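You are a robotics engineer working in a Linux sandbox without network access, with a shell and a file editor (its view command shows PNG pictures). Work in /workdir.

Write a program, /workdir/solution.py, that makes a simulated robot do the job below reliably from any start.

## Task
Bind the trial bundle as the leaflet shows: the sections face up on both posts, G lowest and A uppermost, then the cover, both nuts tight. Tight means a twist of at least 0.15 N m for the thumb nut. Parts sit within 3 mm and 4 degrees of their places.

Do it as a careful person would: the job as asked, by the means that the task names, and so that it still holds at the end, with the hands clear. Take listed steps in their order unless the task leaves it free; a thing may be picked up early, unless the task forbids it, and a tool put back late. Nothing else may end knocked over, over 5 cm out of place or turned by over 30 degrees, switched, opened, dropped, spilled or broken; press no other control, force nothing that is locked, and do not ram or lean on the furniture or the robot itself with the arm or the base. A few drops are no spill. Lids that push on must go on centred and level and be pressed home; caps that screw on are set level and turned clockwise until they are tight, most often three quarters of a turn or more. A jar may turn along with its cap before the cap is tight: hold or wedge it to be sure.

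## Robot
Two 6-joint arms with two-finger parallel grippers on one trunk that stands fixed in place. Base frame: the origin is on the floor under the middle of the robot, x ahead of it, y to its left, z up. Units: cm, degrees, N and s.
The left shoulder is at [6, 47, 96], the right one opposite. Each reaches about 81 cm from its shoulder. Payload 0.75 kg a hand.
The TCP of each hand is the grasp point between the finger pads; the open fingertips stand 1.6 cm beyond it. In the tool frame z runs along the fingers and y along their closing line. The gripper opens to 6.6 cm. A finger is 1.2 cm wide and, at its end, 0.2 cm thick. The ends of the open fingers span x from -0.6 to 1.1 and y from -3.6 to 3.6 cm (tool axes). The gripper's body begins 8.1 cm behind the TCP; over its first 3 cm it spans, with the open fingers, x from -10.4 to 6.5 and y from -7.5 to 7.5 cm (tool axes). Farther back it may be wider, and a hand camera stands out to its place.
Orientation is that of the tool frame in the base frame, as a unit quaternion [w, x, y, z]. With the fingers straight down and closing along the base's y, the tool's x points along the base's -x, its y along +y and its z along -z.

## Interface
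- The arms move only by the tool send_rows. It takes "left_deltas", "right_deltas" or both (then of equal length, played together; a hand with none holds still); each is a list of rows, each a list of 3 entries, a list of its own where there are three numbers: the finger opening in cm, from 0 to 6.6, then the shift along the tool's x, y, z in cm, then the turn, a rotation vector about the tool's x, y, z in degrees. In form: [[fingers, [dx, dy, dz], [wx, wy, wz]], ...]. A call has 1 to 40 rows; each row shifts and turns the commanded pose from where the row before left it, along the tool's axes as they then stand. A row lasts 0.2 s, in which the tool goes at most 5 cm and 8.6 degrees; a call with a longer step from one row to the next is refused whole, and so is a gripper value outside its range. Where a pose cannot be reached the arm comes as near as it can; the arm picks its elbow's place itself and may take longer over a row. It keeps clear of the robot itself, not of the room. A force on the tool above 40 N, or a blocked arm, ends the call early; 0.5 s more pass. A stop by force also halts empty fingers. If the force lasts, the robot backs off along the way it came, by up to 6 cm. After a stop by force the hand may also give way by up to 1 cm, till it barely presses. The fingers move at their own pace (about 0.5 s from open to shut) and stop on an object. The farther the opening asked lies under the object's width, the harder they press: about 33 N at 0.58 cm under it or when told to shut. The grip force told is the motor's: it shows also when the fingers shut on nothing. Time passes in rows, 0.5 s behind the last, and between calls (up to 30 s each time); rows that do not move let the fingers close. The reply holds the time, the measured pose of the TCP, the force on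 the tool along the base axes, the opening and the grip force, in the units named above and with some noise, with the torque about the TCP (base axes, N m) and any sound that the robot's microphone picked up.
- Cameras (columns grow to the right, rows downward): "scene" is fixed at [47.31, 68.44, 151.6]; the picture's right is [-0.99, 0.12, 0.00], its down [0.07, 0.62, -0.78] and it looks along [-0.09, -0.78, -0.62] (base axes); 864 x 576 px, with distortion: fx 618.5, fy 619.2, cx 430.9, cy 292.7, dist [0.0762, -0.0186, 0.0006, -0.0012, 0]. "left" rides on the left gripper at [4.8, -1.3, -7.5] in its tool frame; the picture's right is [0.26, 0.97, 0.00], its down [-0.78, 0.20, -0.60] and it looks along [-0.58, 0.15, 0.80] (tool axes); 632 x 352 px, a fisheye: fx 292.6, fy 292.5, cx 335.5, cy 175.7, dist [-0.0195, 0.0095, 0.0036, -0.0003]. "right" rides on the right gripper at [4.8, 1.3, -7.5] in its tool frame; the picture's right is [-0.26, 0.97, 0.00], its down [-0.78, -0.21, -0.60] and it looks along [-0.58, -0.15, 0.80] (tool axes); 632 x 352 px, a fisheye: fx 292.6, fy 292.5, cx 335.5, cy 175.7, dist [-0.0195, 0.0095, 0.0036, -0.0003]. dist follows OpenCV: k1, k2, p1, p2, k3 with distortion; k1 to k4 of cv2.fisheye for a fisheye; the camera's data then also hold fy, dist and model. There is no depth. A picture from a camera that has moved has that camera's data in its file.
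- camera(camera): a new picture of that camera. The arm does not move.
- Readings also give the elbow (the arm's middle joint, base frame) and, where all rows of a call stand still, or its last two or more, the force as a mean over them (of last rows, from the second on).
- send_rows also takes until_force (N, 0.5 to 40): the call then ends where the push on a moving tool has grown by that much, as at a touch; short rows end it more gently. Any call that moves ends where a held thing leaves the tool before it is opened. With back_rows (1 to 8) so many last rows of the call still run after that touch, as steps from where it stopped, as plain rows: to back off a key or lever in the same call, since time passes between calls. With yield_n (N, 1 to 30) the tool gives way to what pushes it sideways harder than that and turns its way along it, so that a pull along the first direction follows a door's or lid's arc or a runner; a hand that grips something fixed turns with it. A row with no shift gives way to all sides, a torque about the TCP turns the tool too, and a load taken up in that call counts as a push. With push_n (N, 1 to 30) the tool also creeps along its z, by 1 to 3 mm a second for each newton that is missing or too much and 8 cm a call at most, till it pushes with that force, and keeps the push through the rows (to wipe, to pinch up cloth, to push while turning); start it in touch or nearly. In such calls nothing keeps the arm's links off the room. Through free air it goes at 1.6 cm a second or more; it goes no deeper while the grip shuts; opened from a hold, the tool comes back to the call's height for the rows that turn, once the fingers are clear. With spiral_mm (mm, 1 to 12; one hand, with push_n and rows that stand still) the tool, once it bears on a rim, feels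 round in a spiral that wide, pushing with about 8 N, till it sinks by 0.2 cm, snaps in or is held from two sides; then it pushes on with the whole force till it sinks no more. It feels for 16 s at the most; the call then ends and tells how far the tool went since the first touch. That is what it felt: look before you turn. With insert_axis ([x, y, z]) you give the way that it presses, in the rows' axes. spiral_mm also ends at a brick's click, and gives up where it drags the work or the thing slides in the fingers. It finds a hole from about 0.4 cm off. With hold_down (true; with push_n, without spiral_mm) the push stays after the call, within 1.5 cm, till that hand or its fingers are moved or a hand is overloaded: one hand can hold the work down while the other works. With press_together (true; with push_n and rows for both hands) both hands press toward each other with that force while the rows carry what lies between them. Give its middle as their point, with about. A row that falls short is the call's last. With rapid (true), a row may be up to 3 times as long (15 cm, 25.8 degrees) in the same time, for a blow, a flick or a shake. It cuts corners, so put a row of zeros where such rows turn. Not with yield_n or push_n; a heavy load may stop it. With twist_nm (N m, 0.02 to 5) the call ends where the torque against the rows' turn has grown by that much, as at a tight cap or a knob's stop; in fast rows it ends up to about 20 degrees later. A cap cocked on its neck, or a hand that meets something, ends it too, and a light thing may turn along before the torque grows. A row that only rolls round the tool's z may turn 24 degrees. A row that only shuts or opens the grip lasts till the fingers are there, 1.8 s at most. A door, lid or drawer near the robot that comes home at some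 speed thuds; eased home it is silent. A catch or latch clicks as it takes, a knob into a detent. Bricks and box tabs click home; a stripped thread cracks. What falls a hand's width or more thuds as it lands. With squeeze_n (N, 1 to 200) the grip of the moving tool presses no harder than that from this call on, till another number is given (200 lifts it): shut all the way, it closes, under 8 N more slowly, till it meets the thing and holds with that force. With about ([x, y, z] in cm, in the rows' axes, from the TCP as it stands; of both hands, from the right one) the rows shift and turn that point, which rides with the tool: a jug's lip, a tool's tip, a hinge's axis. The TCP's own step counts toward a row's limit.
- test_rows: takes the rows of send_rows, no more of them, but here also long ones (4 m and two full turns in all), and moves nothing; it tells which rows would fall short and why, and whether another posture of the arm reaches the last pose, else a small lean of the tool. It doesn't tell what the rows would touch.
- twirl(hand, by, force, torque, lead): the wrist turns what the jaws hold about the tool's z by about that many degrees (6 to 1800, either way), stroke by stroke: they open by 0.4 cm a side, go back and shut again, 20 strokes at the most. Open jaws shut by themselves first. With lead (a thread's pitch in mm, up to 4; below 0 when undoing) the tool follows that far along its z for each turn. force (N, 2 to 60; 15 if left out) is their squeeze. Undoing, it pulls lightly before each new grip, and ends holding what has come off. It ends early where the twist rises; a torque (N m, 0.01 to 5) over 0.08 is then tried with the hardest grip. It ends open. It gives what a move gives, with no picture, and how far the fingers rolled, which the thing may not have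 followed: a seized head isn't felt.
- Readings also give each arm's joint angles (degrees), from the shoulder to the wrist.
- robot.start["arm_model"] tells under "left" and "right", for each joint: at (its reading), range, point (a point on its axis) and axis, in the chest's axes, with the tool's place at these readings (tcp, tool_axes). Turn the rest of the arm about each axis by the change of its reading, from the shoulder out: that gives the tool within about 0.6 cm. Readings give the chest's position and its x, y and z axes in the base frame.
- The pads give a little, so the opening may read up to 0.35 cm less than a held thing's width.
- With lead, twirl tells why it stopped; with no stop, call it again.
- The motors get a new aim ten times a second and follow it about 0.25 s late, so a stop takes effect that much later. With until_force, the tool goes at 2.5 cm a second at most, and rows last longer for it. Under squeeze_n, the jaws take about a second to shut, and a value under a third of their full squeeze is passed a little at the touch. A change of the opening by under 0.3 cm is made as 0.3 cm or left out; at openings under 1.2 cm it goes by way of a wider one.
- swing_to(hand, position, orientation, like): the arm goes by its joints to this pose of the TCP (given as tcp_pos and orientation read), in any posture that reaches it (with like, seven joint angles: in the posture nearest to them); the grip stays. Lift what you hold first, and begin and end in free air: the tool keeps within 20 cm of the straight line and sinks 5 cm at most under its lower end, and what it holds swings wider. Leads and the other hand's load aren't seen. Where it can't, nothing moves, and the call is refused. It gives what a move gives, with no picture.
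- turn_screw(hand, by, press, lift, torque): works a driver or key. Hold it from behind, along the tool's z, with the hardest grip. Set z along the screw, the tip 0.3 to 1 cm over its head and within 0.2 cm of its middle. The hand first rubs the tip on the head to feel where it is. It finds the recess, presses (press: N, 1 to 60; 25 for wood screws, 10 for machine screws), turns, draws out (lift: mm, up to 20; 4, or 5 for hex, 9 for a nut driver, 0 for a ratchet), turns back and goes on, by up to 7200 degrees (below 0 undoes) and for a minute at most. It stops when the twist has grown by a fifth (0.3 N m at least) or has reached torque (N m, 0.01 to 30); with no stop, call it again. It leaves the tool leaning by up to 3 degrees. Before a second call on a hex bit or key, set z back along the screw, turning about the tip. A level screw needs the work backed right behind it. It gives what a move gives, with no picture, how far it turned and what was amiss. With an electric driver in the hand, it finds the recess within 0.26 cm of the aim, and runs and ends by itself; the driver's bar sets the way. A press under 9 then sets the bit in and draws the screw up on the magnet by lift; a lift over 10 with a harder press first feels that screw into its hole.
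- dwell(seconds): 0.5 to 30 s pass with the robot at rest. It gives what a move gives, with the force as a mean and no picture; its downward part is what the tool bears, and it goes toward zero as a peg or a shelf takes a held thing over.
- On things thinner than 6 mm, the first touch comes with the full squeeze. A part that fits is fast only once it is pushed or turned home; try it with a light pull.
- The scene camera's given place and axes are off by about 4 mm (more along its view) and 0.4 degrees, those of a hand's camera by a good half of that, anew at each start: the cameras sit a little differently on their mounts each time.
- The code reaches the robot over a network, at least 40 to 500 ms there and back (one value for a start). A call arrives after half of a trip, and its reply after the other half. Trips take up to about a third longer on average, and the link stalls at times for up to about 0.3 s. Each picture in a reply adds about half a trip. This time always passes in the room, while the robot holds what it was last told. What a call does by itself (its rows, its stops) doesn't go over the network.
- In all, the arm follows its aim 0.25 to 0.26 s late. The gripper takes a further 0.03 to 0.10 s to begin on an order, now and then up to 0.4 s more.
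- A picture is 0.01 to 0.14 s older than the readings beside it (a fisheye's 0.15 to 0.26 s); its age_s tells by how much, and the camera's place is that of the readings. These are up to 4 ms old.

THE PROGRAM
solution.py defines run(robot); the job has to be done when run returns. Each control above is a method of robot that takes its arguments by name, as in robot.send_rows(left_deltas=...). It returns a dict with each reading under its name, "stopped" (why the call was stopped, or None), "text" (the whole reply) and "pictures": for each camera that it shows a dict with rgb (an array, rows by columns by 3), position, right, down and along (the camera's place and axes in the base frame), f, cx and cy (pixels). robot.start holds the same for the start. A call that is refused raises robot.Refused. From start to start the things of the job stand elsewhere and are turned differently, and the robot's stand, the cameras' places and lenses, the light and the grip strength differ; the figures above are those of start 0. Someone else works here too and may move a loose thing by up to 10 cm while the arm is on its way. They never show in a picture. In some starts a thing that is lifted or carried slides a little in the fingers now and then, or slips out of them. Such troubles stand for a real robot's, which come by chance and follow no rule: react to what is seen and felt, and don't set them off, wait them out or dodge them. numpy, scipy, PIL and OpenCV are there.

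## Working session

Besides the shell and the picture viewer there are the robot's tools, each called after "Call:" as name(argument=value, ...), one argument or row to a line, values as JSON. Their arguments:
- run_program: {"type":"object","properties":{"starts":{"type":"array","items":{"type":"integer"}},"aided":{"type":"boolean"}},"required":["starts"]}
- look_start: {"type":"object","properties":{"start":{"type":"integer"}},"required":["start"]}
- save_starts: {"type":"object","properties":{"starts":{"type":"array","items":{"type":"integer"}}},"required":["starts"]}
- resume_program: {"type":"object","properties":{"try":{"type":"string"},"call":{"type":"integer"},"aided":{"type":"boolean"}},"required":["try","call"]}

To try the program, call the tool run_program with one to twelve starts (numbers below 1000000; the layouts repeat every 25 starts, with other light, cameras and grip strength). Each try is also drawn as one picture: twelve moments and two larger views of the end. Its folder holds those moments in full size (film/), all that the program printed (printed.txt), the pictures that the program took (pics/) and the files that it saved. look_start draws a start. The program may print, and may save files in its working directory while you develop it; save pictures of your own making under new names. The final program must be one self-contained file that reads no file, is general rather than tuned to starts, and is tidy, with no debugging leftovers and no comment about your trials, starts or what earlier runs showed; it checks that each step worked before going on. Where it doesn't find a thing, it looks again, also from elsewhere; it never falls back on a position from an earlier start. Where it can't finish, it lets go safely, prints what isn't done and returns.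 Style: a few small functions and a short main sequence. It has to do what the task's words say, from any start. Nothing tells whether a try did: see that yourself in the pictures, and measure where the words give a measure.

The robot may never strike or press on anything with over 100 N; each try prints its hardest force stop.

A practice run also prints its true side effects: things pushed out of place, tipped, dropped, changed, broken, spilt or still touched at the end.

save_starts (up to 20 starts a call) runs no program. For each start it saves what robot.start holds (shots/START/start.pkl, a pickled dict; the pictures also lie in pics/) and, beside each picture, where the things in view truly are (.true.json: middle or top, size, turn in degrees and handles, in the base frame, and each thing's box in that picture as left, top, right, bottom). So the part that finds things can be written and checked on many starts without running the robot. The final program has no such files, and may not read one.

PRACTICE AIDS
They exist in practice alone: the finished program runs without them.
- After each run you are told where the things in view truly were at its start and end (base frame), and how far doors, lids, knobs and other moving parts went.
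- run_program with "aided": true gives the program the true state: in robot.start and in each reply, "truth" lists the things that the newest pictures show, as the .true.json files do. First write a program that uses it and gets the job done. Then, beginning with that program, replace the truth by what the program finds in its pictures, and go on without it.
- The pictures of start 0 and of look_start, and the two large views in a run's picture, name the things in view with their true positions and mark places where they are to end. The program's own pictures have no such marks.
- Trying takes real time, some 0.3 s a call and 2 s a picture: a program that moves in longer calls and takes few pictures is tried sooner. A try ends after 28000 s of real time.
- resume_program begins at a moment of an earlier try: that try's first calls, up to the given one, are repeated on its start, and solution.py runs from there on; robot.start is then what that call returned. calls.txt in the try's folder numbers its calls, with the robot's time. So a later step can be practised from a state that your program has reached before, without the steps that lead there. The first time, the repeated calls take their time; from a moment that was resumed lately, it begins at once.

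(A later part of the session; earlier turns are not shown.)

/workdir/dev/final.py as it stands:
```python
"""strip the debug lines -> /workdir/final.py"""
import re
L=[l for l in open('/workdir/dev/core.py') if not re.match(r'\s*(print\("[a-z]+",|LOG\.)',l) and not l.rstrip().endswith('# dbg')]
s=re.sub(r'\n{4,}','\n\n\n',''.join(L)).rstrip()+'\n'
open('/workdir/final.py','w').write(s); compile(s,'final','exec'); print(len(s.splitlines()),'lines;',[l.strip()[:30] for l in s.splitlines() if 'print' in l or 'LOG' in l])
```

```bash
cd /workdir && cat final.py | sed -n 1,520p
```

```text
"""Bind the trial bundle: seven sections and the cover onto two posts, then both thumb nuts."""
from contextlib import suppress
from copy import copy
from itertools import combinations, permutations, product

import cv2
import numpy as np
from scipy.linalg import block_diag
from scipy.optimize import least_squares, linear_sum_assignment
from scipy.sparse.csgraph import dijkstra
from scipy.spatial import ConvexHull
from scipy.spatial.transform import Rotation

# ---------------------------------------------------------------- poses (4 x 4, cm and degrees)

inv, norm = np.linalg.inv, np.linalg.norm
X, Y, Z = np.eye(3)


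def pose(axes=np.eye(3), at=(0, 0, 0)):
    result = np.tile(np.eye(4), np.broadcast_shapes(np.shape(axes)[:-2], np.shape(at)[:-1]) + (1, 1))
    result[..., :3, :3], result[..., :3, 3] = axes, at
    return result


def shift(x=0., y=0., z=0.):
    return pose(at=np.stack(np.broadcast_arrays(x, y, z), -1))


def turn(x=0., y=0., z=0.):
    vector = np.stack(np.broadcast_arrays(x, y, z), -1).astype(float)
    axes = Rotation.from_rotvec(np.nan_to_num(vector).reshape(-1, 3), degrees=True).as_matrix()
    return pose(axes.reshape(vector.shape + (3,)))


def twist(step):
    """A pose as its shift and its rotation vector."""
    return np.concatenate([step[..., :3, 3], Rotation.from_matrix(step[..., :3, :3]).as_rotvec(degrees=True)], -1)


def untwist(six):
    six = np.moveaxis(six, -1, 0)
    return shift(*six[:3]) @ turn(*six[3:])


def between(start, end, count):
    return start @ untwist(np.linspace(0, twist(inv(start) @ end), count + 1)[1:])


def place(frame, points):
    points = np.asarray(points, float)
    moved = points.reshape(-1, 3) @ frame[..., :3, :3].swapaxes(-1, -2) + frame[..., None, :3, 3]
    return moved.reshape(frame.shape[:-2] + points.shape)


def unit(vectors):
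    return vectors / (norm(vectors, axis=-1, keepdims=True) + 1e-12)


def grid(*ranges):
    return np.stack(np.meshgrid(*ranges, indexing="ij"), -1).reshape(-1, len(ranges)).astype(float)


def spread(limit, step):
    return np.arange(-int(limit / step), int(limit / step) + 1) * step


class Solid:
    """The convex hull of some corners, with points along its edges."""

    def __init__(self, corners):
        self.planes = np.unique(ConvexHull(corners).equations.round(5), axis=0)
        on = abs(corners @ self.planes[:, :3].T + self.planes[:, 3]) < .01
        self.points = np.concatenate([corners] + [
            np.linspace(corners[i], corners[j], 2 + int(norm(corners[i] - corners[j]) / 3))[1:-1]
            for i, j in combinations(range(len(corners)), 2) if (on[i] & on[j]).sum() > 1])

    def hides(self, eye, points):
        outside = self.planes[:, :3] @ eye + self.planes[:, 3] + .02
        rate = (points - eye) @ self.planes[:, :3].T + 1e-12
        cut = -outside / rate
        return np.where(rate < 0, cut, 0).max(-1).clip(0) < np.where(rate > 0, cut, 1).min(-1).clip(None, 1)


def box(xs, ys, zs):
    return Solid(grid(xs, ys, zs))


def outline(solids):
    return np.concatenate([solid.points for solid in solids])


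# ---------------------------------------------------------------- the things' shapes

TABLE, BOARD = 74., 80.2  # heights of the table and of the back board's face
POSTS, POST_TOP = np.array([[0., -4., 0.], [0., 4., 0.]]), 5.25
NUT_RADIUS, NUT_HEIGHT, DISC = 1.135, 1.3, .85  # the last is the height of the disc's middle
STANCES = [np.eye(4), shift(z=NUT_HEIGHT) @ turn(y=180),  # of a nut: upright, upside down, on its rim
           *turn(z=np.arange(0, 360, 20)) @ shift(-DISC, 0, NUT_RADIUS) @ turn(y=90)]
STACK = [  # from below: name, paint, thickness, place of the tab
    ("section G", "grey", .4, -9), ("section F", "pink", .6, -6), ("section E", "blue", .6, -3),
    ("section D", "green", .6, 0), ("section C", "yellow", .7, 3), ("section B", "orange", .4, 6),
    ("section A", "red", .5, 9), ("cover", "purple", .2, None)]


def edge(start, end, outward, facing=Z, beyond=(0, 0, 0), spacing=.4):
    """Marks along a line where paint ends. Each holds its point, the line's way, the way out of the paint,
    the painted face's normal and that of a face beyond which has the same paint."""
    start, end = np.array(start, float), np.array(end, float)
    count = max(1, int(norm(end - start) / spacing))
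    points = start + (end - start) * (np.arange(count)[:, None] + .5) / count
    return np.stack(np.broadcast_arrays(points, unit(end - start), outward, facing, beyond), 1)


def window(xs, ys):
    """Marks round a rectangle that is left out of the paint."""
    return np.concatenate([edge((x, ys[0] + .3, 0), (x, ys[1] - .3, 0), side * X) for x, side in zip(xs, (1, -1))] +
                          [edge((xs[0] + .3, y, 0), (xs[1] - .3, y, 0), side * Y) for y, side in zip(ys, (1, -1))])


def ring(centre, radius, sign, count=12):
    ways = turn(z=np.arange(count) * 360 / count)[:, :3, 0]
    return np.stack(np.broadcast_arrays(centre + radius * ways, np.cross(Z, ways), sign * ways, Z, 0 * Z), 1)


def box_edges(*spans):
    """Marks on the long edges of a painted box, once for either face that meets there."""
    axes, marks = np.eye(3), []
    for (i, j, k), a, b in product(permutations(range(3)), (0, 1), (0, 1)):
        start, end = np.zeros(3), np.zeros(3)
        start[[i, j, k]] = spans[i][a], spans[j][b], spans[k][0]
        end[[i, j, k]] = spans[i][a], spans[j][b], spans[k][1]
        if norm(end - start) > .5:
            marks.append(edge(start, end, (2 * a - 1) * axes[i], (2 * b - 1) * axes[j], (2 * a - 1) * axes[i]))
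    return np.concatenate(marks)


class Body:
    """A rigid thing: its solids, its pose, its paint and the marks where that ends."""

    def __init__(self, solids, frame=np.eye(4), paint=None, marks=np.zeros((0, 5, 3))):
        self.solids, self.pose, self.paint, self.marks = solids, frame, paint, marks

    def marks_for(self, eye):
        """The marks that show from a point given in the body's frame."""
        sight = unit(eye - self.marks[:, 0])
        return self.marks[((sight * self.marks[:, 3]).sum(-1) > .08) & ((sight * self.marks[:, 4]).sum(-1) <= .08)]


class Plate(Body):
    """A section or a board. The origin is on its face between the holes; x runs from the tab edge to the holes."""

    def __init__(self, name, paint, thickness, tab, label=True):
        self.name, self.thickness, self.tab, self.label = name, thickness, tab, label
        self.front, self.back, self.side, sheet = (-13.9, 1.5, 10.8, .2) if tab is None else (-13.6, 1.2, 10.5, .08)
        self.middle = shift((self.front + self.back) / 2, 0, -thickness / 2)
        spans = (self.front, self.back), (-self.side, self.side)
        solids, marks = [box(*spans, (-thickness, 0))], [box_edges(*spans, (-sheet, 0))]
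        if tab is not None:
            solids.append(box((self.front - 1.4, self.front + .1), (tab - 1.5, tab + 1.5), (-sheet - .1, .1)))
        if label:
            marks += [window((-11, -3.8) if tab is None else (-10.72, -5.71), (-7, 7))]
            marks += [ring(hole, .32, -1) for hole in POSTS]
        super().__init__(solids, paint=paint, marks=np.concatenate(marks))

    def marks_for(self, eye):
        marks = super().marks_for(eye)
        if self.paint == "grey" and self.pose[2, 2] > .5:  # upright white sides look the same
            marks[marks[:, 0, 2] < 0, 0, 2] = -self.thickness
        return marks[unit(eye - marks[:, 0])[:, 2] > .1]


class Round(Body):
    """Upright brass cylinders, known by their outline against whatever lies behind them."""

    def __init__(self, centres, radius, bottom, top):
        self.centres, self.radius, self.bottom, self.top = centres, radius, bottom, top
        rim = ring(0, radius, 1)[:, 0]
        super().__init__([Solid(np.r_[centre + rim + bottom * Z, centre + rim + top * Z]) for centre in centres])

    def marks_for(self, eye):
        marks = []
        for centre in self.centres:
            side = unit(np.cross(Z, eye - centre))
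            for way in side, -side:
                foot = centre + self.radius * way
                marks.append(edge(foot + self.bottom * Z, foot + self.top * Z, way, spacing=.2))
            for height in self.bottom, self.top:
                rim = ring(centre + height * Z, self.radius, 1, 12 + int(20 * self.radius))
                near = ((eye - rim[:, 0]) * rim[:, 2]).sum(-1) > 0
                marks.append(rim[near != ((eye[2] > height) == (height == self.top))])
        return np.concatenate(marks)


class Nut(Body):
    """A thumb nut: a disc with a dark bore, on a short hub. The origin is in the middle of the hub's underside."""
    disc, hub = Round([0 * Z], NUT_RADIUS, .43, NUT_HEIGHT - .03), Round([0 * Z], .75, .02, .43)
    bore = ring(NUT_HEIGHT * Z, .25, 1)
    bore = np.r_[bore, ring(0 * Z, .25, 1) * [1, 1, -1]]

    def __init__(self, frame):
        super().__init__(self.disc.solids + self.hub.solids, frame)

    @property
    def foot(self):
        """The place on the ground under the disc's middle."""
        return shift(*place(self.pose, DISC * Z)[:2], place(self.pose, outline(self.solids))[:, 2].min() - .02)

    def marks_for(self, eye):
        marks = [self.bore[(unit(eye - self.bore[:, 0]) * self.bore[:, 3]).sum(-1) > .3]]
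        for part, other in permutations((self.disc, self.hub)):
            rim = part.marks_for(eye)
            marks.append(rim[~other.solids[0].hides(eye, 2 * (rim[:, 0] - .1 * rim[:, 2]) - eye)])
        return np.concatenate(marks)


def wooden_jig():
    """The jig's platform, lip and fences. The origin is between the posts, on the back board."""
    spans = [((-14.39, 2.36), (-11.67, 11.67), (-1.48, -.28)), ((-14.42, -14.), (-11.2, 11.2), (-.28, .05)),
             ((1.63, 2.35), (-11.68, 11.68), (-.28, .7)), ((-6.13, 1.63), (10.93, 11.68), (-.28, .7)),
             ((-6.13, 1.63), (-11.68, -10.93), (-.28, .7))]
    return Body([box(*span) for span in spans], paint="wood", marks=np.concatenate([box_edges(*s) for s in spans]))


# ---------------------------------------------------------------- pictures

PAINTS = {  # each in shade and in light, against the table's grey
    "table": [(1., 1., 1.)],
    "white": [(1.3, 1.3, 1.3)],
    "grey": [(.48, .46, .45), (.58, .58, .57), (.75, .75, .74)],
    "black": [(.15, .15, .15), (.33, .33, .33)],
    "wood": [(.5, .37, .22), (.95, .77, .48), (1.2, 1.06, .84)],
    "purple": [(.27, .14, .28), (.55, .32, .58), (.72, .5, .78)],
    "red": [(.7, .24, .22), (1., .45, .42)],
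    "orange": [(.95, .58, .23), (1.08, .75, .35), (1.25, .88, .48)],
    "yellow": [(.7, .54, .22), (.85, .7, .26), (1.2, 1.1, .5)],
    "green": [(.42, .7, .4), (.65, .97, .68)],
    "blue": [(.28, .43, .64), (.5, .72, 1.)],
    "pink": [(1.05, .76, .88), (1.25, 1.03, 1.18)]}


def tint(rgb):
    """Colours as two chroma values and a lightness that counts for little."""
    light = rgb.mean(-1) + .06
    return np.stack([(rgb[..., 0] - rgb[..., 1]) / light,
                     .6 * (rgb[..., 0] + rgb[..., 1] - 2 * rgb[..., 2]) / light, .3 * np.log(light)], -1)


def sample(image, pixels):
    flat = np.nan_to_num(pixels).reshape(-1, pixels.shape[-2], 2).clip(-9, 9999).astype(np.float32)
    parts = [cv2.remap(image, flat[i:i + 30000], None, cv2.INTER_LINEAR, borderMode=cv2.BORDER_REPLICATE)
             for i in range(0, len(flat), 30000)]
    return np.concatenate(parts).reshape(pixels.shape[:-1] + image.shape[2:])


class View:
    """A picture, its lens, and the pose of its camera."""

    def __init__(self, picture, fingers=()):
        axes = np.array([picture["right"], picture["down"], picture["along"]]).T
        self.pose = pose(Rotation.from_matrix(axes).as_matrix(), picture["position"])
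        self.lens, self.fingers = picture, fingers
        rgb = picture["rgb"].astype(np.float32) + 1
        red, green, blue = rgb[::4, ::4].reshape(-1, 3).T
        plain = (abs((red + blue) / green - 2) < .16) & (abs(blue / red - .88) < .2) & (green > 90)
        self.rgb = rgb / np.median(np.c_[red, green, blue][plain], axis=0) if plain.sum() > 50 else rgb / 170
        self.tint = tint(cv2.GaussianBlur(self.rgb, (0, 0), .7))
        self.paints, self.shares = dict(PAINTS), {}

    def project(self, points):
        x, y, z = np.moveaxis(place(inv(self.pose), points), -1, 0)
        k = self.lens["dist"]
        if self.lens["model"] == "fisheye":
            radius = np.hypot(x, y) + 1e-9
            angle = np.arctan2(radius, z).clip(None, 1.5)
            scale = angle * np.polyval([*k[3::-1], 1], angle ** 2) / radius
            u, v = x * scale, y * scale
        else:
            x, y = (x / z.clip(1e-3)).clip(-1.5, 1.5), (y / z.clip(1e-3)).clip(-1.5, 1.5)
            r2 = x * x + y * y
            scale = np.polyval([k[4], k[1], k[0], 1], r2)
            u = x * scale + 2 * k[2] * x * y + k[3] * (r2 + 2 * x * x)
            v = y * scale + 2 * k[3] * x * y + k[2] * (r2 + 2 * y * y)
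        return np.stack([self.lens["f"] * u + self.lens["cx"], self.lens["fy"] * v + self.lens["cy"]], -1)

    def holds(self, pixels):
        size = np.array(self.rgb.shape[1::-1])
        inside = ((pixels > 4) & (pixels < size - 5)).all(-1)
        if self.lens["model"] == "fisheye":
            inside &= norm(pixels - [self.lens["cx"], self.lens["cy"]], axis=-1) < 1.05 * self.lens["f"]
        return inside

    def clear(self, points, bodies):
        """Which points these bodies don't hide."""
        clear = np.ones(len(points), bool)
        for body in bodies:
            back = inv(body.pose)
            eye, local = place(back, self.pose[:3, 3]), place(back, points)
            for solid in body.solids:
                clear[clear] = ~solid.hides(eye, local[clear])
        return clear

    def sees(self, points, bodies):
        return self.holds(self.project(points)) & self.clear(points, [*bodies, Body(self.fingers, self.pose)])

    def adapt(self, plate, bodies):
        """Add a plate's paint and its label's white, as the light falls on them here, to the known shades."""
        face = grid(np.arange(-13, 1), spread(9, 1.5), [.05])
        on_label = (abs(face[:, 0] + 8.2) < 2.5) & (abs(face[:, 1]) < 7) & plate.label
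        for paint, part in (plate.paint, ~on_label), ("white", on_label):
            points = place(plate.pose, face[part])
            points = points[self.sees(points, [plate, *bodies])]
            if len(points) > 12:
                shade = np.median(sample(self.rgb, self.project(points)), axis=0)
                self.paints[paint], self.shares = [*self.paints[paint], shade], {}

    def marks(self, body, bodies):
        """The body's marks in sight: their points, their pixels and the way out of the paint in the picture."""
        marks = body.marks_for(place(inv(body.pose), self.pose[:3, 3]))
        marks = marks[self.sees(place(body.pose, marks[:, 0]), bodies)]
        pixels, along, outward = (self.project(place(body.pose, marks[:, 0] + step))
                                  for step in (0, .05 * marks[:, 1], .05 * marks[:, 2]))
        normal = unit(along - pixels)[:, ::-1] * [1, -1]
        return place(body.pose, marks[:, 0]), pixels, normal * np.sign(((outward - pixels) * normal).sum(-1))[:, None]

    def share(self, paint):
        """For each pixel, how likely it is to show that paint."""
        if not self.shares:
            odds = {name: sum((.003 + cv2.transform(np.square(self.tint - shade), np.ones((1, 3)))) ** -2
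                              for shade in tint(np.float32(shades))) for name, shades in self.paints.items()}
            total = sum(odds.values())
            self.shares = {name: (value / total).astype(np.float32) for name, value in odds.items()}
        return self.shares[paint]


def crossings(view, body, bodies, reach):
    """Where the picture shows the body's paint end, near each mark: points, normals, misses in pixels, weights."""
    points, pixels, normal = view.marks(body, bodies)
    if not len(points):
        return points, normal, np.zeros(0), np.zeros(0)
    steps = np.arange(-reach - 2, reach + 2.1, .5)
    line = pixels[:, None] + normal[:, None] * steps[:, None]
    rgb = np.mean([sample(view.rgb, line + side * normal[:, None, ::-1] * [1, -1]) for side in (-1, 0, 1)], axis=0)
    if body.paint:
        share = sample(view.share(body.paint), line)
    else:
        share = ((norm(tint(rgb) - tint(rgb[:, -2:-1]), axis=-1) - .08) / .3).clip(0, 1)
    slope = norm(rgb[:, 2:] - rgb[:, :-2], axis=-1)
    peak = (slope[:, 3:-3] >= slope[:, 2:-4]) & (slope[:, 3:-3] >= slope[:, 4:-2])
    score = peak * (slope[:, 3:-3] / .06).clip(0, 1) * (share[:, :-8] - share[:, 8:]).clip(0)
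    best = (score / (1 + (steps[4:-4] / reach) ** 2)).argmax(1)
    rows = np.arange(len(best))
    window = slope[rows[:, None], best[:, None] + np.arange(1, 6)]
    window = (window - .5 * window[:, 2:3]).clip(0) + 1e-9
    miss = steps[best + 4] + window @ np.linspace(-1, 1, 5) / window.sum(1)
    return points, normal, miss, (score[rows, best] / .4).clip(0, 1) * (score[rows, best] > .1)


def leverage(view, points, normal, frame):
    """Pixels along the normals that the points go for each cm and degree that they move with the frame."""
    pixels = view.project(points)
    push = np.stack([((view.project(points + .01 * axis) - pixels) * normal).sum(-1) / .01
                     for axis in frame[:3, :3].T], -1)
    return np.c_[push, np.radians(np.cross(place(inv(frame), points), push))]


def within(shifts, turns, pivot=(0, 0, 0)):
    """How firmly a pose is believed that may be off by so many cm and degrees, at and about a point of its own."""
    rows = np.eye(6)
    rows[:3, 3:] = np.radians(np.cross(pivot, np.eye(3)))
    rows /= np.r_[np.ones(3) * shifts, np.ones(3) * turns][:, None]
    return rows.T @ rows


def fit(view, shown, free, others=(), reaches=(10, 10, 8, 6, 4, 3, 2, 2)):
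    """Move what is free (bodies or the view, each with how firmly its pose is believed) till the shown bodies'
    marks lie on the picture's edges. Gives, for each shown body, how many marks met an edge and how many it shows."""
    expected, trust = [thing.pose for thing in free], block_diag(*free.values())
    for reach in reaches:
        matrix, met = trust.copy(), []
        vector = trust @ np.concatenate([twist(inv(thing.pose) @ first) for thing, first in zip(free, expected)])
        for body in shown:
            points, normal, miss, weight = crossings(view, body, [*shown, *others], reach)
            met.append([np.sum((weight > 0) & (abs(miss) < 1.2)), len(miss)])
            weight = .3 * weight / (1 + (4 * miss / reach) ** 2) * (2 / reach) ** 2
            rows = np.hstack([leverage(view, points, normal, thing.pose) * ((thing is body) - (thing is view))
                              for thing in free])
            matrix += rows.T @ (rows * weight[:, None])
            vector += rows.T @ (miss * weight)
        covariance = inv(matrix)
        for i, (thing, step) in enumerate(zip(free, (covariance @ vector).reshape(-1, 6))):
            thing.pose, thing.scatter = thing.pose @ untwist(step), covariance[6 * i:6 * i + 6, 6 * i:6 * i + 6]
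    return np.array(met)


def matched(met, least, share=.5):
    found, shown = met.reshape(-1, 2).sum(0)
    return found >= max(least, share * shown)


def contrast(view, body, frames, others, width, count=50):
    """For the body at each of these poses near its own: how well its paint ends where its marks are."""
    marks = body.marks_for(place(inv(body.pose), view.pose[:3, 3]))
    marks = marks[view.clear(place(body.pose, marks[:, 0]), others)]
    marks = marks[::len(marks) // count + 1]
    if not len(marks):
        return np.zeros(len(frames))
    inner, outer = (view.project(place(frames, marks[:, 0] + side * marks[:, 2])) for side in (-width, width))
    share = view.share(body.paint)
    return ((sample(share, inner) - sample(share, outer)) * view.holds(outer)).mean(-1)


def about(frame, *ranges):
    """Motions in the room: each combination of these shifts (x, y, z) and turns (x, y, z) in the frame's axes."""
    return frame @ untwist(grid(*ranges)) @ inv(frame)


def search(view, bodies, motions, others=(), width=.5):
    """The motion after which the bodies match the picture best, and how well they then do."""
    score = np.mean([contrast(view, body, motions @ body.pose, [*bodies, *others], width)
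                     for body in bodies if body.paint], axis=0)
    return motions[score.argmax()], score.max()


# ---------------------------------------------------------------- the arms

UPPER_ARM, FOREARM, HAND = (5.955, 30.), 30., 20.
LOWEST, HIGHEST = np.array([-120, -70, 16, -171, 12, -171]), np.array([120, 69.5, 165, 171, 116, 171])
# How far friction and sag leave each joint from its aim, going down and going up.
LAG = np.array([[.17, 2.3, .8, .17, .2, .2], [-.2, .12, -.25, -.15, -.3, -.15]])
# The doubt about each joint's zero, about the shoulder's pose and about the camera's mount.
ARM_DOUBT = np.array([2.5, 1.5, 1.5, 4, 2, 3, 3, 3, .15, .1, .1, .4, .2, .2, .2, .25, .25, .25])
EMPTY = .07  # fingers that have shut on nothing are nearer than this
FINGER = np.concatenate([grid((-.6, .9), (0, .3), [1.6]), grid((-1.2, 1.75), (0, 2.9), [-2.6]),
                         grid((-1.8, 2.1), (0, 3.6), [-4.2]), grid((-2, 2.3), (0, 3.6), [-8.1])])
LINKS = [[box((-2.5, 8), (-3.5, 3.5), (8, 33))], [box((0, 32), (-3.2, 3.2), (-3, 3))],
         [box((-2.2, 2.3), (-7.5, 7.5), (-10.6, -8.1)), box((-3.3, 3.3), (-3.5, 3.5), (-21, -10)),
          box((-10.6, -3), (-2.6, 2.6), (-15, -9.2)),
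          Solid(np.r_[grid((2.6, 5.4), (-2.4, 2.4), [-6.9]), grid((2.6, 6.5), (-2.4, 2.4), (-9.2, -10.6))])]]


class Unfinished(Exception):
    """A step that can't be done."""


class Dropped(Unfinished):
    """What a hand carried has left it."""


def fingers(width, frame=np.eye(4)):
    return [Solid(place(frame, FINGER * [1, sign, 1] + sign * width / 2 * Y)) for sign in (-1, 1)]


def gripper(width):
    return LINKS[2] + fingers(width)


def links(base, side, joints):
    """The poses of the upper arm, the forearm and the tool."""
    waist, shoulder, elbow, roll, bend, spin = np.moveaxis(joints, -1, 0)
    upper = base @ turn(z=side * waist) @ turn(y=shoulder)
    fore = upper @ shift(UPPER_ARM[0], 0, UPPER_ARM[1]) @ turn(y=elbow - 90) @ turn(x=side * roll)
    return upper, fore, fore @ shift(FOREARM) @ turn(y=bend + 90) @ turn(z=side * spin) @ shift(z=HAND)


def joints_for(base, side, tools):
    """The joints that give these tool poses; out of reach the elbow comes out straight."""
    tools = inv(base) @ tools
    x, y, z = np.moveaxis(tools[..., :3, 3] - HAND * tools[..., :3, 2], -1, 0)
    upper, crook = np.hypot(*UPPER_ARM), np.arctan2(*UPPER_ARM)
    reach = norm([x, y, z], axis=0)
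    at_shoulder = np.arccos(np.clip((upper ** 2 + reach ** 2 - FOREARM ** 2) / (2 * upper * reach), -1, 1))
    at_elbow = np.arccos(np.clip((reach ** 2 - upper ** 2 - FOREARM ** 2) / (2 * upper * FOREARM), -1, 1))
    waist, shoulder, elbow = np.degrees([np.arctan2(y, x), np.arctan2(np.hypot(x, y), z) - at_shoulder - crook,
                                         at_elbow + crook])
    rest = inv(turn(z=waist) @ turn(y=shoulder + elbow - 90)) @ tools @ turn(y=-90)
    roll, bend, spin = np.degrees([np.arctan2(rest[..., 1, 0], -rest[..., 2, 0]),
                                   np.arccos(rest[..., 0, 0].clip(-1, 1)),
                                   np.arctan2(rest[..., 0, 1], rest[..., 0, 2])])
    return np.stack([side * waist, shoulder, elbow, side * roll, bend, side * spin], -1)


class Arm:
    """One arm. Its joints and its tool pose are the true ones, as far as its camera has shown the readings' errors."""

    def __init__(self, robot, hand):
        self.robot, self.hand, self.side = robot, hand, 1 if hand == "right" else -1
        model, chest = robot.start["arm_model"][hand], np.round(robot.start["chest position"], 1)
        self.shoulder = shift(*(chest + model["point"][1]))
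        self.errors, self.sightings, self.sag = np.zeros(18), [], np.zeros(6)
        self.held, self.in_hand, self.opening, self.squeeze = None, np.eye(4), 6.6, 200
        self.take_in(robot.start)
        self.aim, self.mount = self.told, inv(self.told) @ View(robot.start["pictures"][hand]).pose

    def take_in(self, reply):
        w, *xyz = reply[self.hand + "_orientation"]
        self.told = pose(Rotation.from_quat([*xyz, w]).as_matrix(), reply[self.hand + "_tcp_pos"])
        self.width, self.reply = reply[self.hand + "_gripper_width"], reply
        if self.held:
            self.held.pose = self.tool @ self.in_hand

    @property
    def joints(self):
        return joints_for(self.shoulder, self.side, self.told) + self.errors[:6]

    @property
    def tool(self):
        return self.links(self.joints)[2]

    @property
    def base(self):
        return self.shoulder @ untwist(self.errors[6:12])

    def links(self, joints):
        return links(self.base, self.side, joints)

    def solve(self, tools):
        return joints_for(self.base, self.side, tools)

    def strain(self, joints):
```

```bash
cd /workdir && cat final.py | sed -n 520,1000p
```

```text
    def strain(self, joints):
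        """A cost that grows toward the joints' limits and is infinite beyond them."""
        room = np.minimum(joints - self.errors[:6] - LOWEST, HIGHEST - joints + self.errors[:6])
        return np.where(room > 0, np.exp(-room.clip(0) / 8), np.inf).sum(-1)

    def camera(self, read, errors):
        tool = links(self.shoulder @ untwist(errors[6:12]), self.side, read + errors[:6])[2]
        return tool @ self.mount @ untwist(errors[12:])

    def limbs(self, joints):
        return [Body(solids, frame) for solids, frame in zip(LINKS, self.links(joints))]

    def bodies(self):
        return [*self.limbs(self.joints)[:2], Body(gripper(self.width), self.tool)]

    def view(self, reply):
        return View(reply["pictures"][self.hand], fingers(self.width, inv(self.mount)))

    def look(self):
        """A new picture from the hand's camera, at the pose where that is believed to be."""
        self.take_in(self.robot.dwell(seconds=.5))
        view = self.view(self.robot.camera(camera=self.hand))
        view.read = joints_for(self.shoulder, self.side, view.pose @ inv(self.mount))
        view.pose = self.camera(view.read, self.errors)
        return view

    def calibrate(self, view):
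        """Learn from one more picture whose true pose was found."""
        scatter = view.scatter + np.diag(np.repeat([.06, .12], 3) ** 2)
        self.sightings.append((view.read, inv(view.pose), inv(np.linalg.cholesky(scatter))))
        self.fit_errors()

    def fit_errors(self):
        read, back, weight = map(np.array, zip(*self.sightings))

        def misses(errors):
            miss = weight @ twist(back @ self.camera(read, errors))[..., None]
            return np.r_[miss.ravel(), errors / ARM_DOUBT]

        self.errors = least_squares(misses, self.errors, loss="soft_l1", f_scale=2, max_nfev=12).x

    def aim_for(self, joints, way=0):
        """The pose to command for these joints, when each comes down (-1), comes up (1) or rests (0)."""
        lag = self.sag + (LAG[0] * (1 - way) + LAG[1] * (1 + way)) / 2
        return links(self.shoulder, self.side, joints - self.errors[:6] - lag)[2]

    def resume(self):
        """Make the commanded pose known again: rows only shift it, and stops and contacts do so too."""
        aim = self.aim_for(self.joints)
        x, y, z, w = Rotation.from_matrix(aim[:3, :3]).as_quat().tolist()
        with suppress(self.robot.Refused):
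            self.take_in(self.robot.swing_to(hand=self.hand, position=aim[:3, 3].tolist(), orientation=[w, x, y, z],
                                             like=np.insert(self.joints, 2, 0).tolist()))
            self.aim = aim

    def send(self, aims, **options):
        poses = [self.aim]
        for aim in aims:
            step = twist(inv(poses[-1]) @ aim)
            poses.extend(between(poses[-1], aim, 1 + int(max(norm(step[:3]) / 4.9, norm(step[3:]) / 8.5))))
        steps, self.aim = twist(inv(poses[:-1]) @ poses[1:]), poses[-1]
        for first in range(0, len(steps), 40):
            rows = [[float(self.opening), step[:3].tolist(), step[3:].tolist()] for step in steps[first:first + 40]]
            self.take_in(self.robot.send_rows(**{self.hand + "_deltas": rows}, **options))
            self.halt = self.reply["stopped"] or "out of reach" * ("out of reach" in self.reply["text"])
            if self.halt or "push_n" in options:
                self.aim = self.told
            if self.held and self.width < EMPTY:
                self.held = None
                raise Dropped(f"the {self.hand} hand has lost its load")
            if self.halt:
                break
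        return not self.halt

    def rub_down(self, force):
        """Push straight down, and feel round in a spiral till the tool sinks."""
        self.send([self.aim] * 2, push_n=force, spiral_mm=4, insert_axis=(-self.told[2, :3]).tolist())

    def grip(self, opening, squeeze=200):
        if (opening, squeeze) != (self.opening, self.squeeze):
            self.opening, self.squeeze = opening, squeeze
            self.send([self.aim_for(self.joints)] * 2, squeeze_n=squeeze)

    def follow(self, path, pace=1., way=None, **options):
        """Drive the joints through a path, each aimed past its goal by its lag; tell whether nothing stopped them."""
        path = np.vstack([self.joints, path])
        legs = [np.linspace(a, b, 2 + int(abs(b - a).max() / 2))[1:] for a, b in zip(path, path[1:])]
        fine = np.vstack([path[:1], *legs])
        tools = self.links(fine)[2]
        steps = twist(inv(tools[:-1]) @ tools[1:])
        clock = np.r_[0, np.maximum(norm(steps[:, :3], axis=1) / 3.5, norm(steps[:, 3:], axis=1) / 6.5).cumsum() / pace]
        ticks = np.linspace(0, clock[-1], 2 + int(clock[-1]))
        marks = np.array([np.interp(ticks, clock, column) for column in fine.T]).T
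        trend, aims = np.zeros(6), []
        for before, mark in zip(marks, marks[1:]):
            trend = (.8 * trend + (mark - before) / .1).clip(-1, 1)
            aims.append(self.aim_for(mark, trend if way is None else way))
        return self.send(aims, **options)

    def glide(self, tool, pace=.5):
        """Move the tool straight to a pose; go on when it's only stopped by parting from what it has let go."""
        step = twist(inv(self.tool) @ tool)
        self.follow(self.solve(between(self.tool, tool, 1 + int(norm(step[:3]) + norm(step[3:]) / 3))), pace)
        if "left the tool" in self.halt:
            self.glide(tool, pace)

    def settle(self, tool, tolerance, onward=-Z, point=(0, 0, 0)):
        """Bring a point of the tool exactly to its place. At each try all joints come from 2 cm behind, the way
        that they turn when the tool goes on, so that their lags repeat and can be learnt."""
        self.resume()
        goal = self.solve(tool)
        run_up = 2 * (self.solve(shift(*onward) @ tool) - goal)
        way = np.copysign(1, run_up)
        for _ in range(4):
            self.follow([goal - way * np.maximum(abs(run_up), [.5, 1, 1.2, .8, .8, .8])], .5, -way)
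            self.follow([goal], .13, way)
            miss = place(self.tool, point) - place(tool, point)
            if self.halt:
                break
            self.sag = (self.sag + .8 * (self.joints - goal)).clip(-1, 1)
            if norm(miss - .5 * (miss @ onward) * onward) < tolerance:
                break

    def close_in(self, tool, standoff, tolerance=.2):
        """Line the open fingers up while they are clear of a thing, then move them straight round it.
        Give how far they end from their place."""
        self.settle(tool @ shift(z=-standoff), tolerance, tool[:3, 2])
        self.glide(tool, .15)
        return norm((self.tool - tool)[:3, 3])


# ---------------------------------------------------------------- the room and the ways through it

PARKED = np.array([0, -35, 95, 0, 100, 0.])
WORK_AREA = shift(50, -15, BOARD)  # the middle of the part of the table that is searched
UPRIGHT = pose(np.array([-Z, -X, Y]).T)  # a plate standing on its hole edge and facing along y


class Sorter(Body):
    """Four slots in a row along y, which is also the way that the plates face."""

    def __init__(self, frame, plates):
        super().__init__([box((-8, 8), (-10, 10), (0, 5))], frame)
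        self.plates, self.aside = list(plates), np.zeros(3)
        for plate, y in zip(plates, (np.arange(4) - 1.5) * 5.5):
            plate.pose = frame @ shift(0, y + plate.thickness / 2, 1.4 + plate.back) @ UPRIGHT

    def move(self, motion):
        for body in self, *self.plates:
            body.pose = motion @ body.pose

    def hull(self):
        if not self.plates:
            return self
        points = np.concatenate([place(inv(self.pose) @ plate.pose, outline(plate.solids)) for plate in self.plates])
        return Body(self.solids + [box(*np.c_[points.min(0) - .3, points.max(0) + .3])], self.pose)


class Room:
    """What is known of the things, and the two arms among them."""

    def __init__(self, robot):
        self.robot, self.left, self.right = robot, Arm(robot, "left"), Arm(robot, "right")
        self.jig, self.posts = wooden_jig(), Round(POSTS, .25, 0, POST_TOP - .17)
        self.plates, self.stack = [Plate(*entry) for entry in STACK], [Plate("back board", "purple", .2, None, False)]
        self.sorters, self.bound = [], []
        self.table = Body([box((10, 120), (-120, 120), (0, TABLE))])
        self.stand = Body([box((-40, 18), (-90, 90), (78, 83.3))])
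        self.unseen = [Body([box((20, 120), (-120, 120), (0, 92))])]
        self.put_jig(WORK_AREA)

    def put_jig(self, frame):
        self.jig.pose = self.posts.pose = self.stack[0].pose = frame

    @property
    def height(self):
        return sum(plate.thickness for plate in self.stack[1:])

    def other(self, arm):
        return self.left if arm is self.right else self.right

    def furniture(self):
        """The table, the robot's stand, and the leaflet somewhere behind the jig."""
        leaflet = Solid(np.r_[grid((4.5, 36), (-32, 32), [-6]), grid((17, 36), (-32, 32), [21])])
        return [self.table, self.stand, Body([leaflet], self.jig.pose)]

    def bundle(self):
        """The jig on its runners, with all that lies on it."""
        pile = np.r_[grid((-13.9, 1.6), (-10.9, 10.9), (-1, self.height)), grid([-15.1], (-10.5, -7.5), [0]),
                     grid([-15.1], (7.5, 10.5), [max(0, self.height - .2)])]
        runners = [box((-12, 1), (y - 1, y + 1), (-6.2, -1.5)) for y in (-8.7, 8.7)]
        posts = [box((-.3, .3), (y - .3, y + .3), (0, POST_TOP)) for y in POSTS[:, 1]]
        return Body([*runners, box((-14.4, 2.4), (-11.7, 11.7), (-1.5, .7)), Solid(pile), *posts], self.jig.pose)

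    def obstacles(self, arm):
        other, sorters = self.other(arm), [sorter.hull() for sorter in self.sorters]
        return [*self.furniture(), *other.bodies(), *filter(None, [other.held]), self.bundle(), *sorters,
                *self.bound, *self.unseen]

    def screens(self, arm=None):
        """All that may hide something from that arm's camera."""
        standing = [plate for sorter in self.sorters for plate in sorter.plates]
        bodies = [self.jig, self.stack[-1], *self.sorters, *standing]
        for each in self.left, self.right:
            bodies += [*filter(None, [each.held]), *(each.bodies() if each is not arm else [])]
        return bodies


def gaps(arm, joints, obstacles, width=None):
    """For each posture, how far the arm and its load stay from each obstacle."""
    load = [place(arm.in_hand, outline(arm.held.solids))] if arm.held else []
    parts = outline(LINKS[0]), outline(LINKS[1]), np.concatenate([outline(gripper(width or arm.width)), *load])
    points = np.concatenate([place(*pair) for pair in zip(arm.links(np.reshape(joints, (-1, 6))), parts)], axis=1)
    return distances(points, obstacles)


def distances(points, obstacles):
    """From each set of points to each obstacle."""
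    flat = np.r_[points.reshape(-1, 3).T, np.ones((1, points[..., 0].size))].astype(np.float32)

    def to(solid, frame):
        return (np.float32(solid.planes @ inv(frame)) @ flat).max(0).reshape(points.shape[:-1]).min(-1)

    return np.stack([np.min([to(solid, body.pose) for solid in body.solids], axis=0) for body in obstacles], -1)


def route(arm, goal, obstacles, margin):
    """A short path of joints to the goal, searched among random postures. Only near its ends may the margin shrink."""
    ends, random = np.array([arm.joints, goal]), np.random.default_rng(int(9 * margin))
    at_ends = gaps(arm, ends, obstacles)

    def clear(joints):
        away = abs(joints[:, None] - ends).max(-1)[..., None]
        return (gaps(arm, joints, obstacles) > np.minimum(margin, (at_ends - .3 + margin / 40 * away).min(1))).all(-1)

    def passable(a, b):
        return clear(np.linspace(a, b, 3 + int(abs(b - a).max() / 2.5))).all()

    if passable(*ends):
        return ends[1:]
    nearby = shift(*(random.normal([-3, 0, 8], 6, (120, 1, 3)).T)).reshape(-1, 1, 4, 4) @ arm.links(ends)[2]
    anywhere = ends[0] + random.random((250, 1)) * (goal - ends[0]) + random.normal([0, -12, -5, 0, 0, 0], 20, (250, 6))
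    nodes = np.r_[arm.solve(nearby).reshape(-1, 6), anywhere]
    nodes = nodes[np.isfinite(arm.strain(nodes))]
    nodes = np.r_[ends, nodes[clear(nodes)]]
    lengths, checked = 4 + norm((nodes[:, None] - nodes) * [1, 1, 1, .4, .5, .3], axis=-1) ** 1.1, set()
    for _ in range(600):
        before, path = dijkstra(lengths, indices=1, return_predecessors=True)[1], [0]
        while before[path[-1]] >= 0:
            path.append(before[path[-1]])
        if path[-1] != 1:
            break
        for pair in zip(path, path[1:]):
            if pair not in checked and not passable(*nodes[list(pair)]):
                lengths[pair] = lengths[pair[::-1]] = 0
                break
            checked.add(pair)
        else:
            return nodes[path[1:]]
    if margin > 1:
        return route(arm, goal, obstacles, margin / 2)
    raise Unfinished(f"the {arm.hand} arm finds no free way")


def travel(room, arm, goal):
    arm.resume()
    arm.sag = arm.sag * np.exp(-norm(goal - arm.joints) / 30)
    if not arm.follow(route(arm, goal, room.obstacles(arm), 3), .7 if arm.held else 1.):
        raise Unfinished(f"the {arm.hand} arm was stopped on its way: {arm.halt}")


def park(room, arm):
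    if abs(arm.joints - PARKED).max() > 10:
        travel(room, arm, PARKED)


def viewpoint(room, arm, bodies, nearest, shun=(), obstacles=(), margin=4., screens=(), way=-Z, cone=90):
    """The posture from which the arm's camera tells most about these bodies, away from those to be shunned.
    It looks the given way, give or take so many degrees."""
    random, count = np.random.default_rng(len(shun)), 30000
    centre = np.mean([place(body.pose, solid.points).mean(0) for body in bodies for solid in body.solids[:2]], axis=0)
    along = unit(random.normal(way, cone / 75, (count, 3)))
    right = unit(np.cross(along, random.normal(size=(count, 3))))
    ranges = np.linspace(nearest, nearest + 24, count)[:, None]
    cameras = pose(np.stack([right, np.cross(along, right), along], -1), centre - along * ranges)
    cameras = cameras @ turn(x=random.uniform(-16, -4, count))
    joints = arm.solve(cameras @ inv(arm.mount))
    keep, blocking = [], [*room.obstacles(arm), *obstacles]
    easy = (arm.strain(joints) < 1.1) & (along @ way > np.cos(np.radians(cone)))
    for part in np.array_split(np.flatnonzero(easy), 12):
        if len(part) and len(keep) < 150:
            keep.extend(part[gaps(arm, joints[part], blocking).min(-1) > margin][:50])
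    if not keep:
        raise Unfinished(f"the {arm.hand} camera can't be brought into view")
    view, screens, worth = arm.view(room.robot.start), [*bodies, *screens], []
    for view.pose, posture in zip(cameras[keep], joints[keep]):
        rows = [leverage(view, *view.marks(body, screens)[::2], body.pose) for body in bodies]
        told = np.mean([np.linalg.slogdet(part.T @ part + np.eye(6))[1] for part in rows])
        near = sum(np.exp(-norm(posture - other) / 40) for other in shun)
        worth.append(told - 12 * near - 2 * arm.strain(posture) - norm(posture - arm.joints) / 100)
    return joints[keep[np.argmax(worth)]]


# ---------------------------------------------------------------- finding the things

def register(room, view, limit, others=()):
    """Find a camera's true pose from the jig in its picture, up to so many degrees from where it is believed."""
    top = room.stack[-1]
    motions = about(view.pose, [0], [0], [-1, 0, 1], *[spread(limit, .7)] * 2, spread(.8 * limit, 2))
    view.pose = inv(search(view, [room.jig, top], motions, others)[0]) @ view.pose
    view.adapt(top, [room.jig, *others])
    free = {view: within(1.5, 3), top: within((.05, .05, .02), .2)}
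    return matched(fit(view, [room.jig, top, room.posts], free, others, (12, 12, 8, 8, 6, 6, 4, 3, 2)), 80)


def find_jig(room):
    """Find roughly where the jig is: with the fixed camera, or else with the hands' cameras from several places."""
    motions, tried = about(WORK_AREA, spread(22, .8), spread(40, .8), [0], [0], [0], spread(12, 4)), []
    for arm in None, *[room.right, room.left] * 3:
        if arm:
            park(room, room.other(arm))
            tried.append(viewpoint(room, arm, [room.jig], 34, tried, margin=6, cone=30))
            travel(room, arm, tried[-1])
        view = arm.look() if arm else View(room.robot.camera(camera="scene")["pictures"]["scene"])
        room.put_jig(search(view, [room.jig, *room.stack], motions, width=.6)[0] @ WORK_AREA)
        if register(room, view, 1.5, room.screens(arm)):
            return
        room.put_jig(WORK_AREA)
    raise Unfinished("the jig is not in sight")


def calibrate(room, arm, views=3):
    """Learn the errors of an arm's readings from pictures of the jig, taken in unlike postures."""
    park(room, room.other(arm))
    tried = []
    while len(arm.sightings) < views:
        if len(tried) > views + 3:
            raise Unfinished(f"the {arm.hand} camera doesn't find the jig")
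        tried.append(viewpoint(room, arm, [room.jig], 26, tried, margin=3 if arm.sightings else 6))
        travel(room, arm, tried[-1])
        view = arm.look()
        if register(room, view, 4 if len(arm.sightings) > 1 else 10):
            arm.calibrate(view)


def anchor(room):
    """Correct the jig's place, so that the shoulders come out where they are on the robot."""
    arms = room.left, room.right
    left, right = (arm.base[:2, 3] for arm in arms)
    middle = np.mean([arm.shoulder[:2, 3] for arm in arms], axis=0)
    motion = shift(*middle) @ turn(z=np.degrees(np.arctan2(*left - right))) @ shift(*-(left + right) / 2)
    room.put_jig(motion @ room.jig.pose)
    for arm in arms:
        arm.sightings = [(read, back @ inv(motion), weight) for read, back, weight in arm.sightings]
        arm.errors[6:12] = twist(inv(arm.shoulder) @ motion @ arm.base)
        arm.fit_errors()


def spot_sorter(view, centre, plates):
    """The row of four of these plates, somewhere round a point, that matches the picture best. If only three
    show, the fourth is taken to be the nearest, seen edge on."""
    along, across, best = spread(18, 1.5), spread(24, .5), (-1,)
    shifts = shift(*grid(along, across).T)
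    toward = view.pose[:3, 3] - centre
    for yaw in np.degrees(np.arctan2(-toward[0], toward[1])) + spread(75, 5):
        frame, scores = shift(*centre) @ turn(z=yaw), []
        neighbour = Body([box((-20, 20), (.1, .2), (0, 11))], frame)
        for plate in plates:
            plate.pose = frame @ shift(0, plate.thickness / 2, 1.4 + plate.back) @ UPRIGHT
            scores.append(contrast(view, plate, frame @ shifts @ inv(frame) @ plate.pose, [plate, neighbour], .8, 24))
        scores = np.reshape(scores, (len(plates), len(along), len(across)))
        rows = np.stack([scores[..., 11 * slot:len(across) - 33 + 11 * slot] for slot in range(4)])
        total = rows.max(1).clip(.15).sum(0) + .005 * across[:-33]
        i, j = np.unravel_index(total.argmax(), total.shape)
        if total[i, j] > best[0]:
            best = total[i, j], frame @ shift(along[i], across[j] + 8.25), rows[..., i, j]
    return Sorter(best[1], [plates[k] for k in linear_sum_assignment(-best[2])[1]])


def fit_sorter(view, sorter, limit):
    """Bring a sorter and its plates to where the picture shows them, up to so many cm from where they were."""
    plates, believed = sorter.plates, view.pose
    for reach, step in [(limit, .15 + limit / 14), (.9, .3)] if limit > 1 else []:
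        yaws = spread(3 * reach, 5 * step)
        motions = about(sorter.pose, spread(reach, 2 * step), spread(reach, step), [0], [0], [0], yaws)
        sorter.move(search(view, plates, motions, [sorter], step + .1)[0])
    for plate in plates:
        view.adapt(plate, [sorter, *plates])
    doubt = within(.4, .7, place(inv(view.pose), sorter.pose[:3, 3] + 12 * Z))
    met = fit(view, plates, {view: doubt}, [sorter])
    if matched(met, 30):
        sorter.move(believed @ inv(view.pose))
    return met


def shows_all(view, sorter):
    """Fit a sorter to a picture; tell whether that shows each of its plates in its slot and in its own paint."""
    def paint(shade):
        names = [entry[1] for entry in STACK]
        return min(names, key=lambda name: norm(tint(np.array(PAINTS[name])) - tint(np.array(shade)), axis=1).min())

    mets = fit_sorter(view, sorter, 2)
    return matched(mets, 100, .6) and all(found > 17 and paint(view.paints[plate.paint][-1]) == plate.paint
                                          for found, plate in zip(mets[:, 0], sorter.plates))


def front_view(room, sorter, reach, tried, margin=4):
    """A picture of a sorter from its front, by the arm that it faces, in a posture not tried yet."""
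    arm = room.left if sorter.pose[1, 1] > 0 else room.right
    park(room, room.other(arm))
    arm.grip(6.6)
    way = unit(-sorter.pose[:3, 1] - Z)
    tried.append(viewpoint(room, arm, sorter.plates, reach, tried[-2:], margin=margin, way=way, cone=20))
    travel(room, arm, tried[-1])
    return arm.look()


def find_sorters(room):
    """Look on either side of the jig till every plate has been found in a sorter."""
    missing, tried = list(room.plates), []
    for x, y in (-8, 30), (-8, -30), (-16, 26), (-16, -26), (0, 26), (0, -26), (-8, 40), (-8, -40):
        centre = place(room.jig.pose, [x, y, TABLE - BOARD])
        if not missing or any(norm(sorter.pose[:3, 3] - centre) < 25 for sorter in room.sorters):
            continue
        sorter = Sorter(shift(*centre) @ turn(z=180 * (y > 0)), missing[:4])
        for reach in 40, 34:
            view = front_view(room, sorter, reach, tried)
            sorter = spot_sorter(view, sorter.pose[:3, 3], missing)
            if shows_all(view, sorter):
                room.sorters.append(sorter)
                missing = [plate for plate in missing if plate not in sorter.plates]
                break
    if missing:
        raise Unfinished("not found: " + ", ".join(plate.name for plate in missing))
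    room.unseen = []


def survey(room):
    for arm in room.left, room.right:
        arm.resume()
        arm.glide(shift(z=max(0, 108 - arm.tool[2, 3])) @ arm.tool, 1)
    for arm in room.right, room.left:
        park(room, arm)
    find_jig(room)
    for arm in room.left, room.right:
        calibrate(room, arm)
    anchor(room)
    find_sorters(room)


# ---------------------------------------------------------------- the sections and the cover

FLAT = pose(np.array([Y, Z, X]).T)  # the tool on a plate: fingers toward the holes, pads on its faces
LET_GO = 2.  # the fingers open this much wider than a plate to leave it
APPROACH = shift(z=[[0], [-2], [-4.5]])
HOVER = shift(-6.5, 0, 4)  # over a standing plate and before its face, which the hand's camera then sees


def on_posts(room, plate, height):
    """A plate's pose with its holes on the posts' axes, so far over their tips. It slopes down to the holes: more
    once they are on, and more where the wrist has to stay over the robot's stand."""
    least = np.interp(room.jig.pose[0, 3], (45, 50), (7, 3))
    pitch = np.interp(height, (-1.2, -.4), (min(9.4, 4 + 2.6 / plate.thickness), least))
    middle = shift(z=plate.thickness / 2)
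    return room.jig.pose @ shift(z=POST_TOP + height) @ middle @ turn(y=pitch) @ middle


def depth(room):
    """How far a plate's holes are taken down the posts before it is let go."""
    return max(-1.7, room.height + .3 - POST_TOP)


def way_out(room, plate, tools):
    """For each grasp: two poses by which the opened fingers, as a ramp, let the tab edge down and leave it."""
    slope = tools[:, 1, 2] / tools[:, 0, 2]
    rim = shift(plate.front, tools[:, 1, 3] - slope * (tools[:, 0, 3] - plate.front), room.height + 2)
    under = shift(.3 - .8 * abs(slope), 0, (plate.thickness + LET_GO) / 2)
    ramp = turn(z=np.degrees(np.arctan(slope))) @ turn(y=40) @ under
    return room.jig.pose @ rim @ ramp @ FLAT @ turn(z=180 * (tools[:, 2, 1] < 0)) @ shift(z=[[0], [-6]])
```

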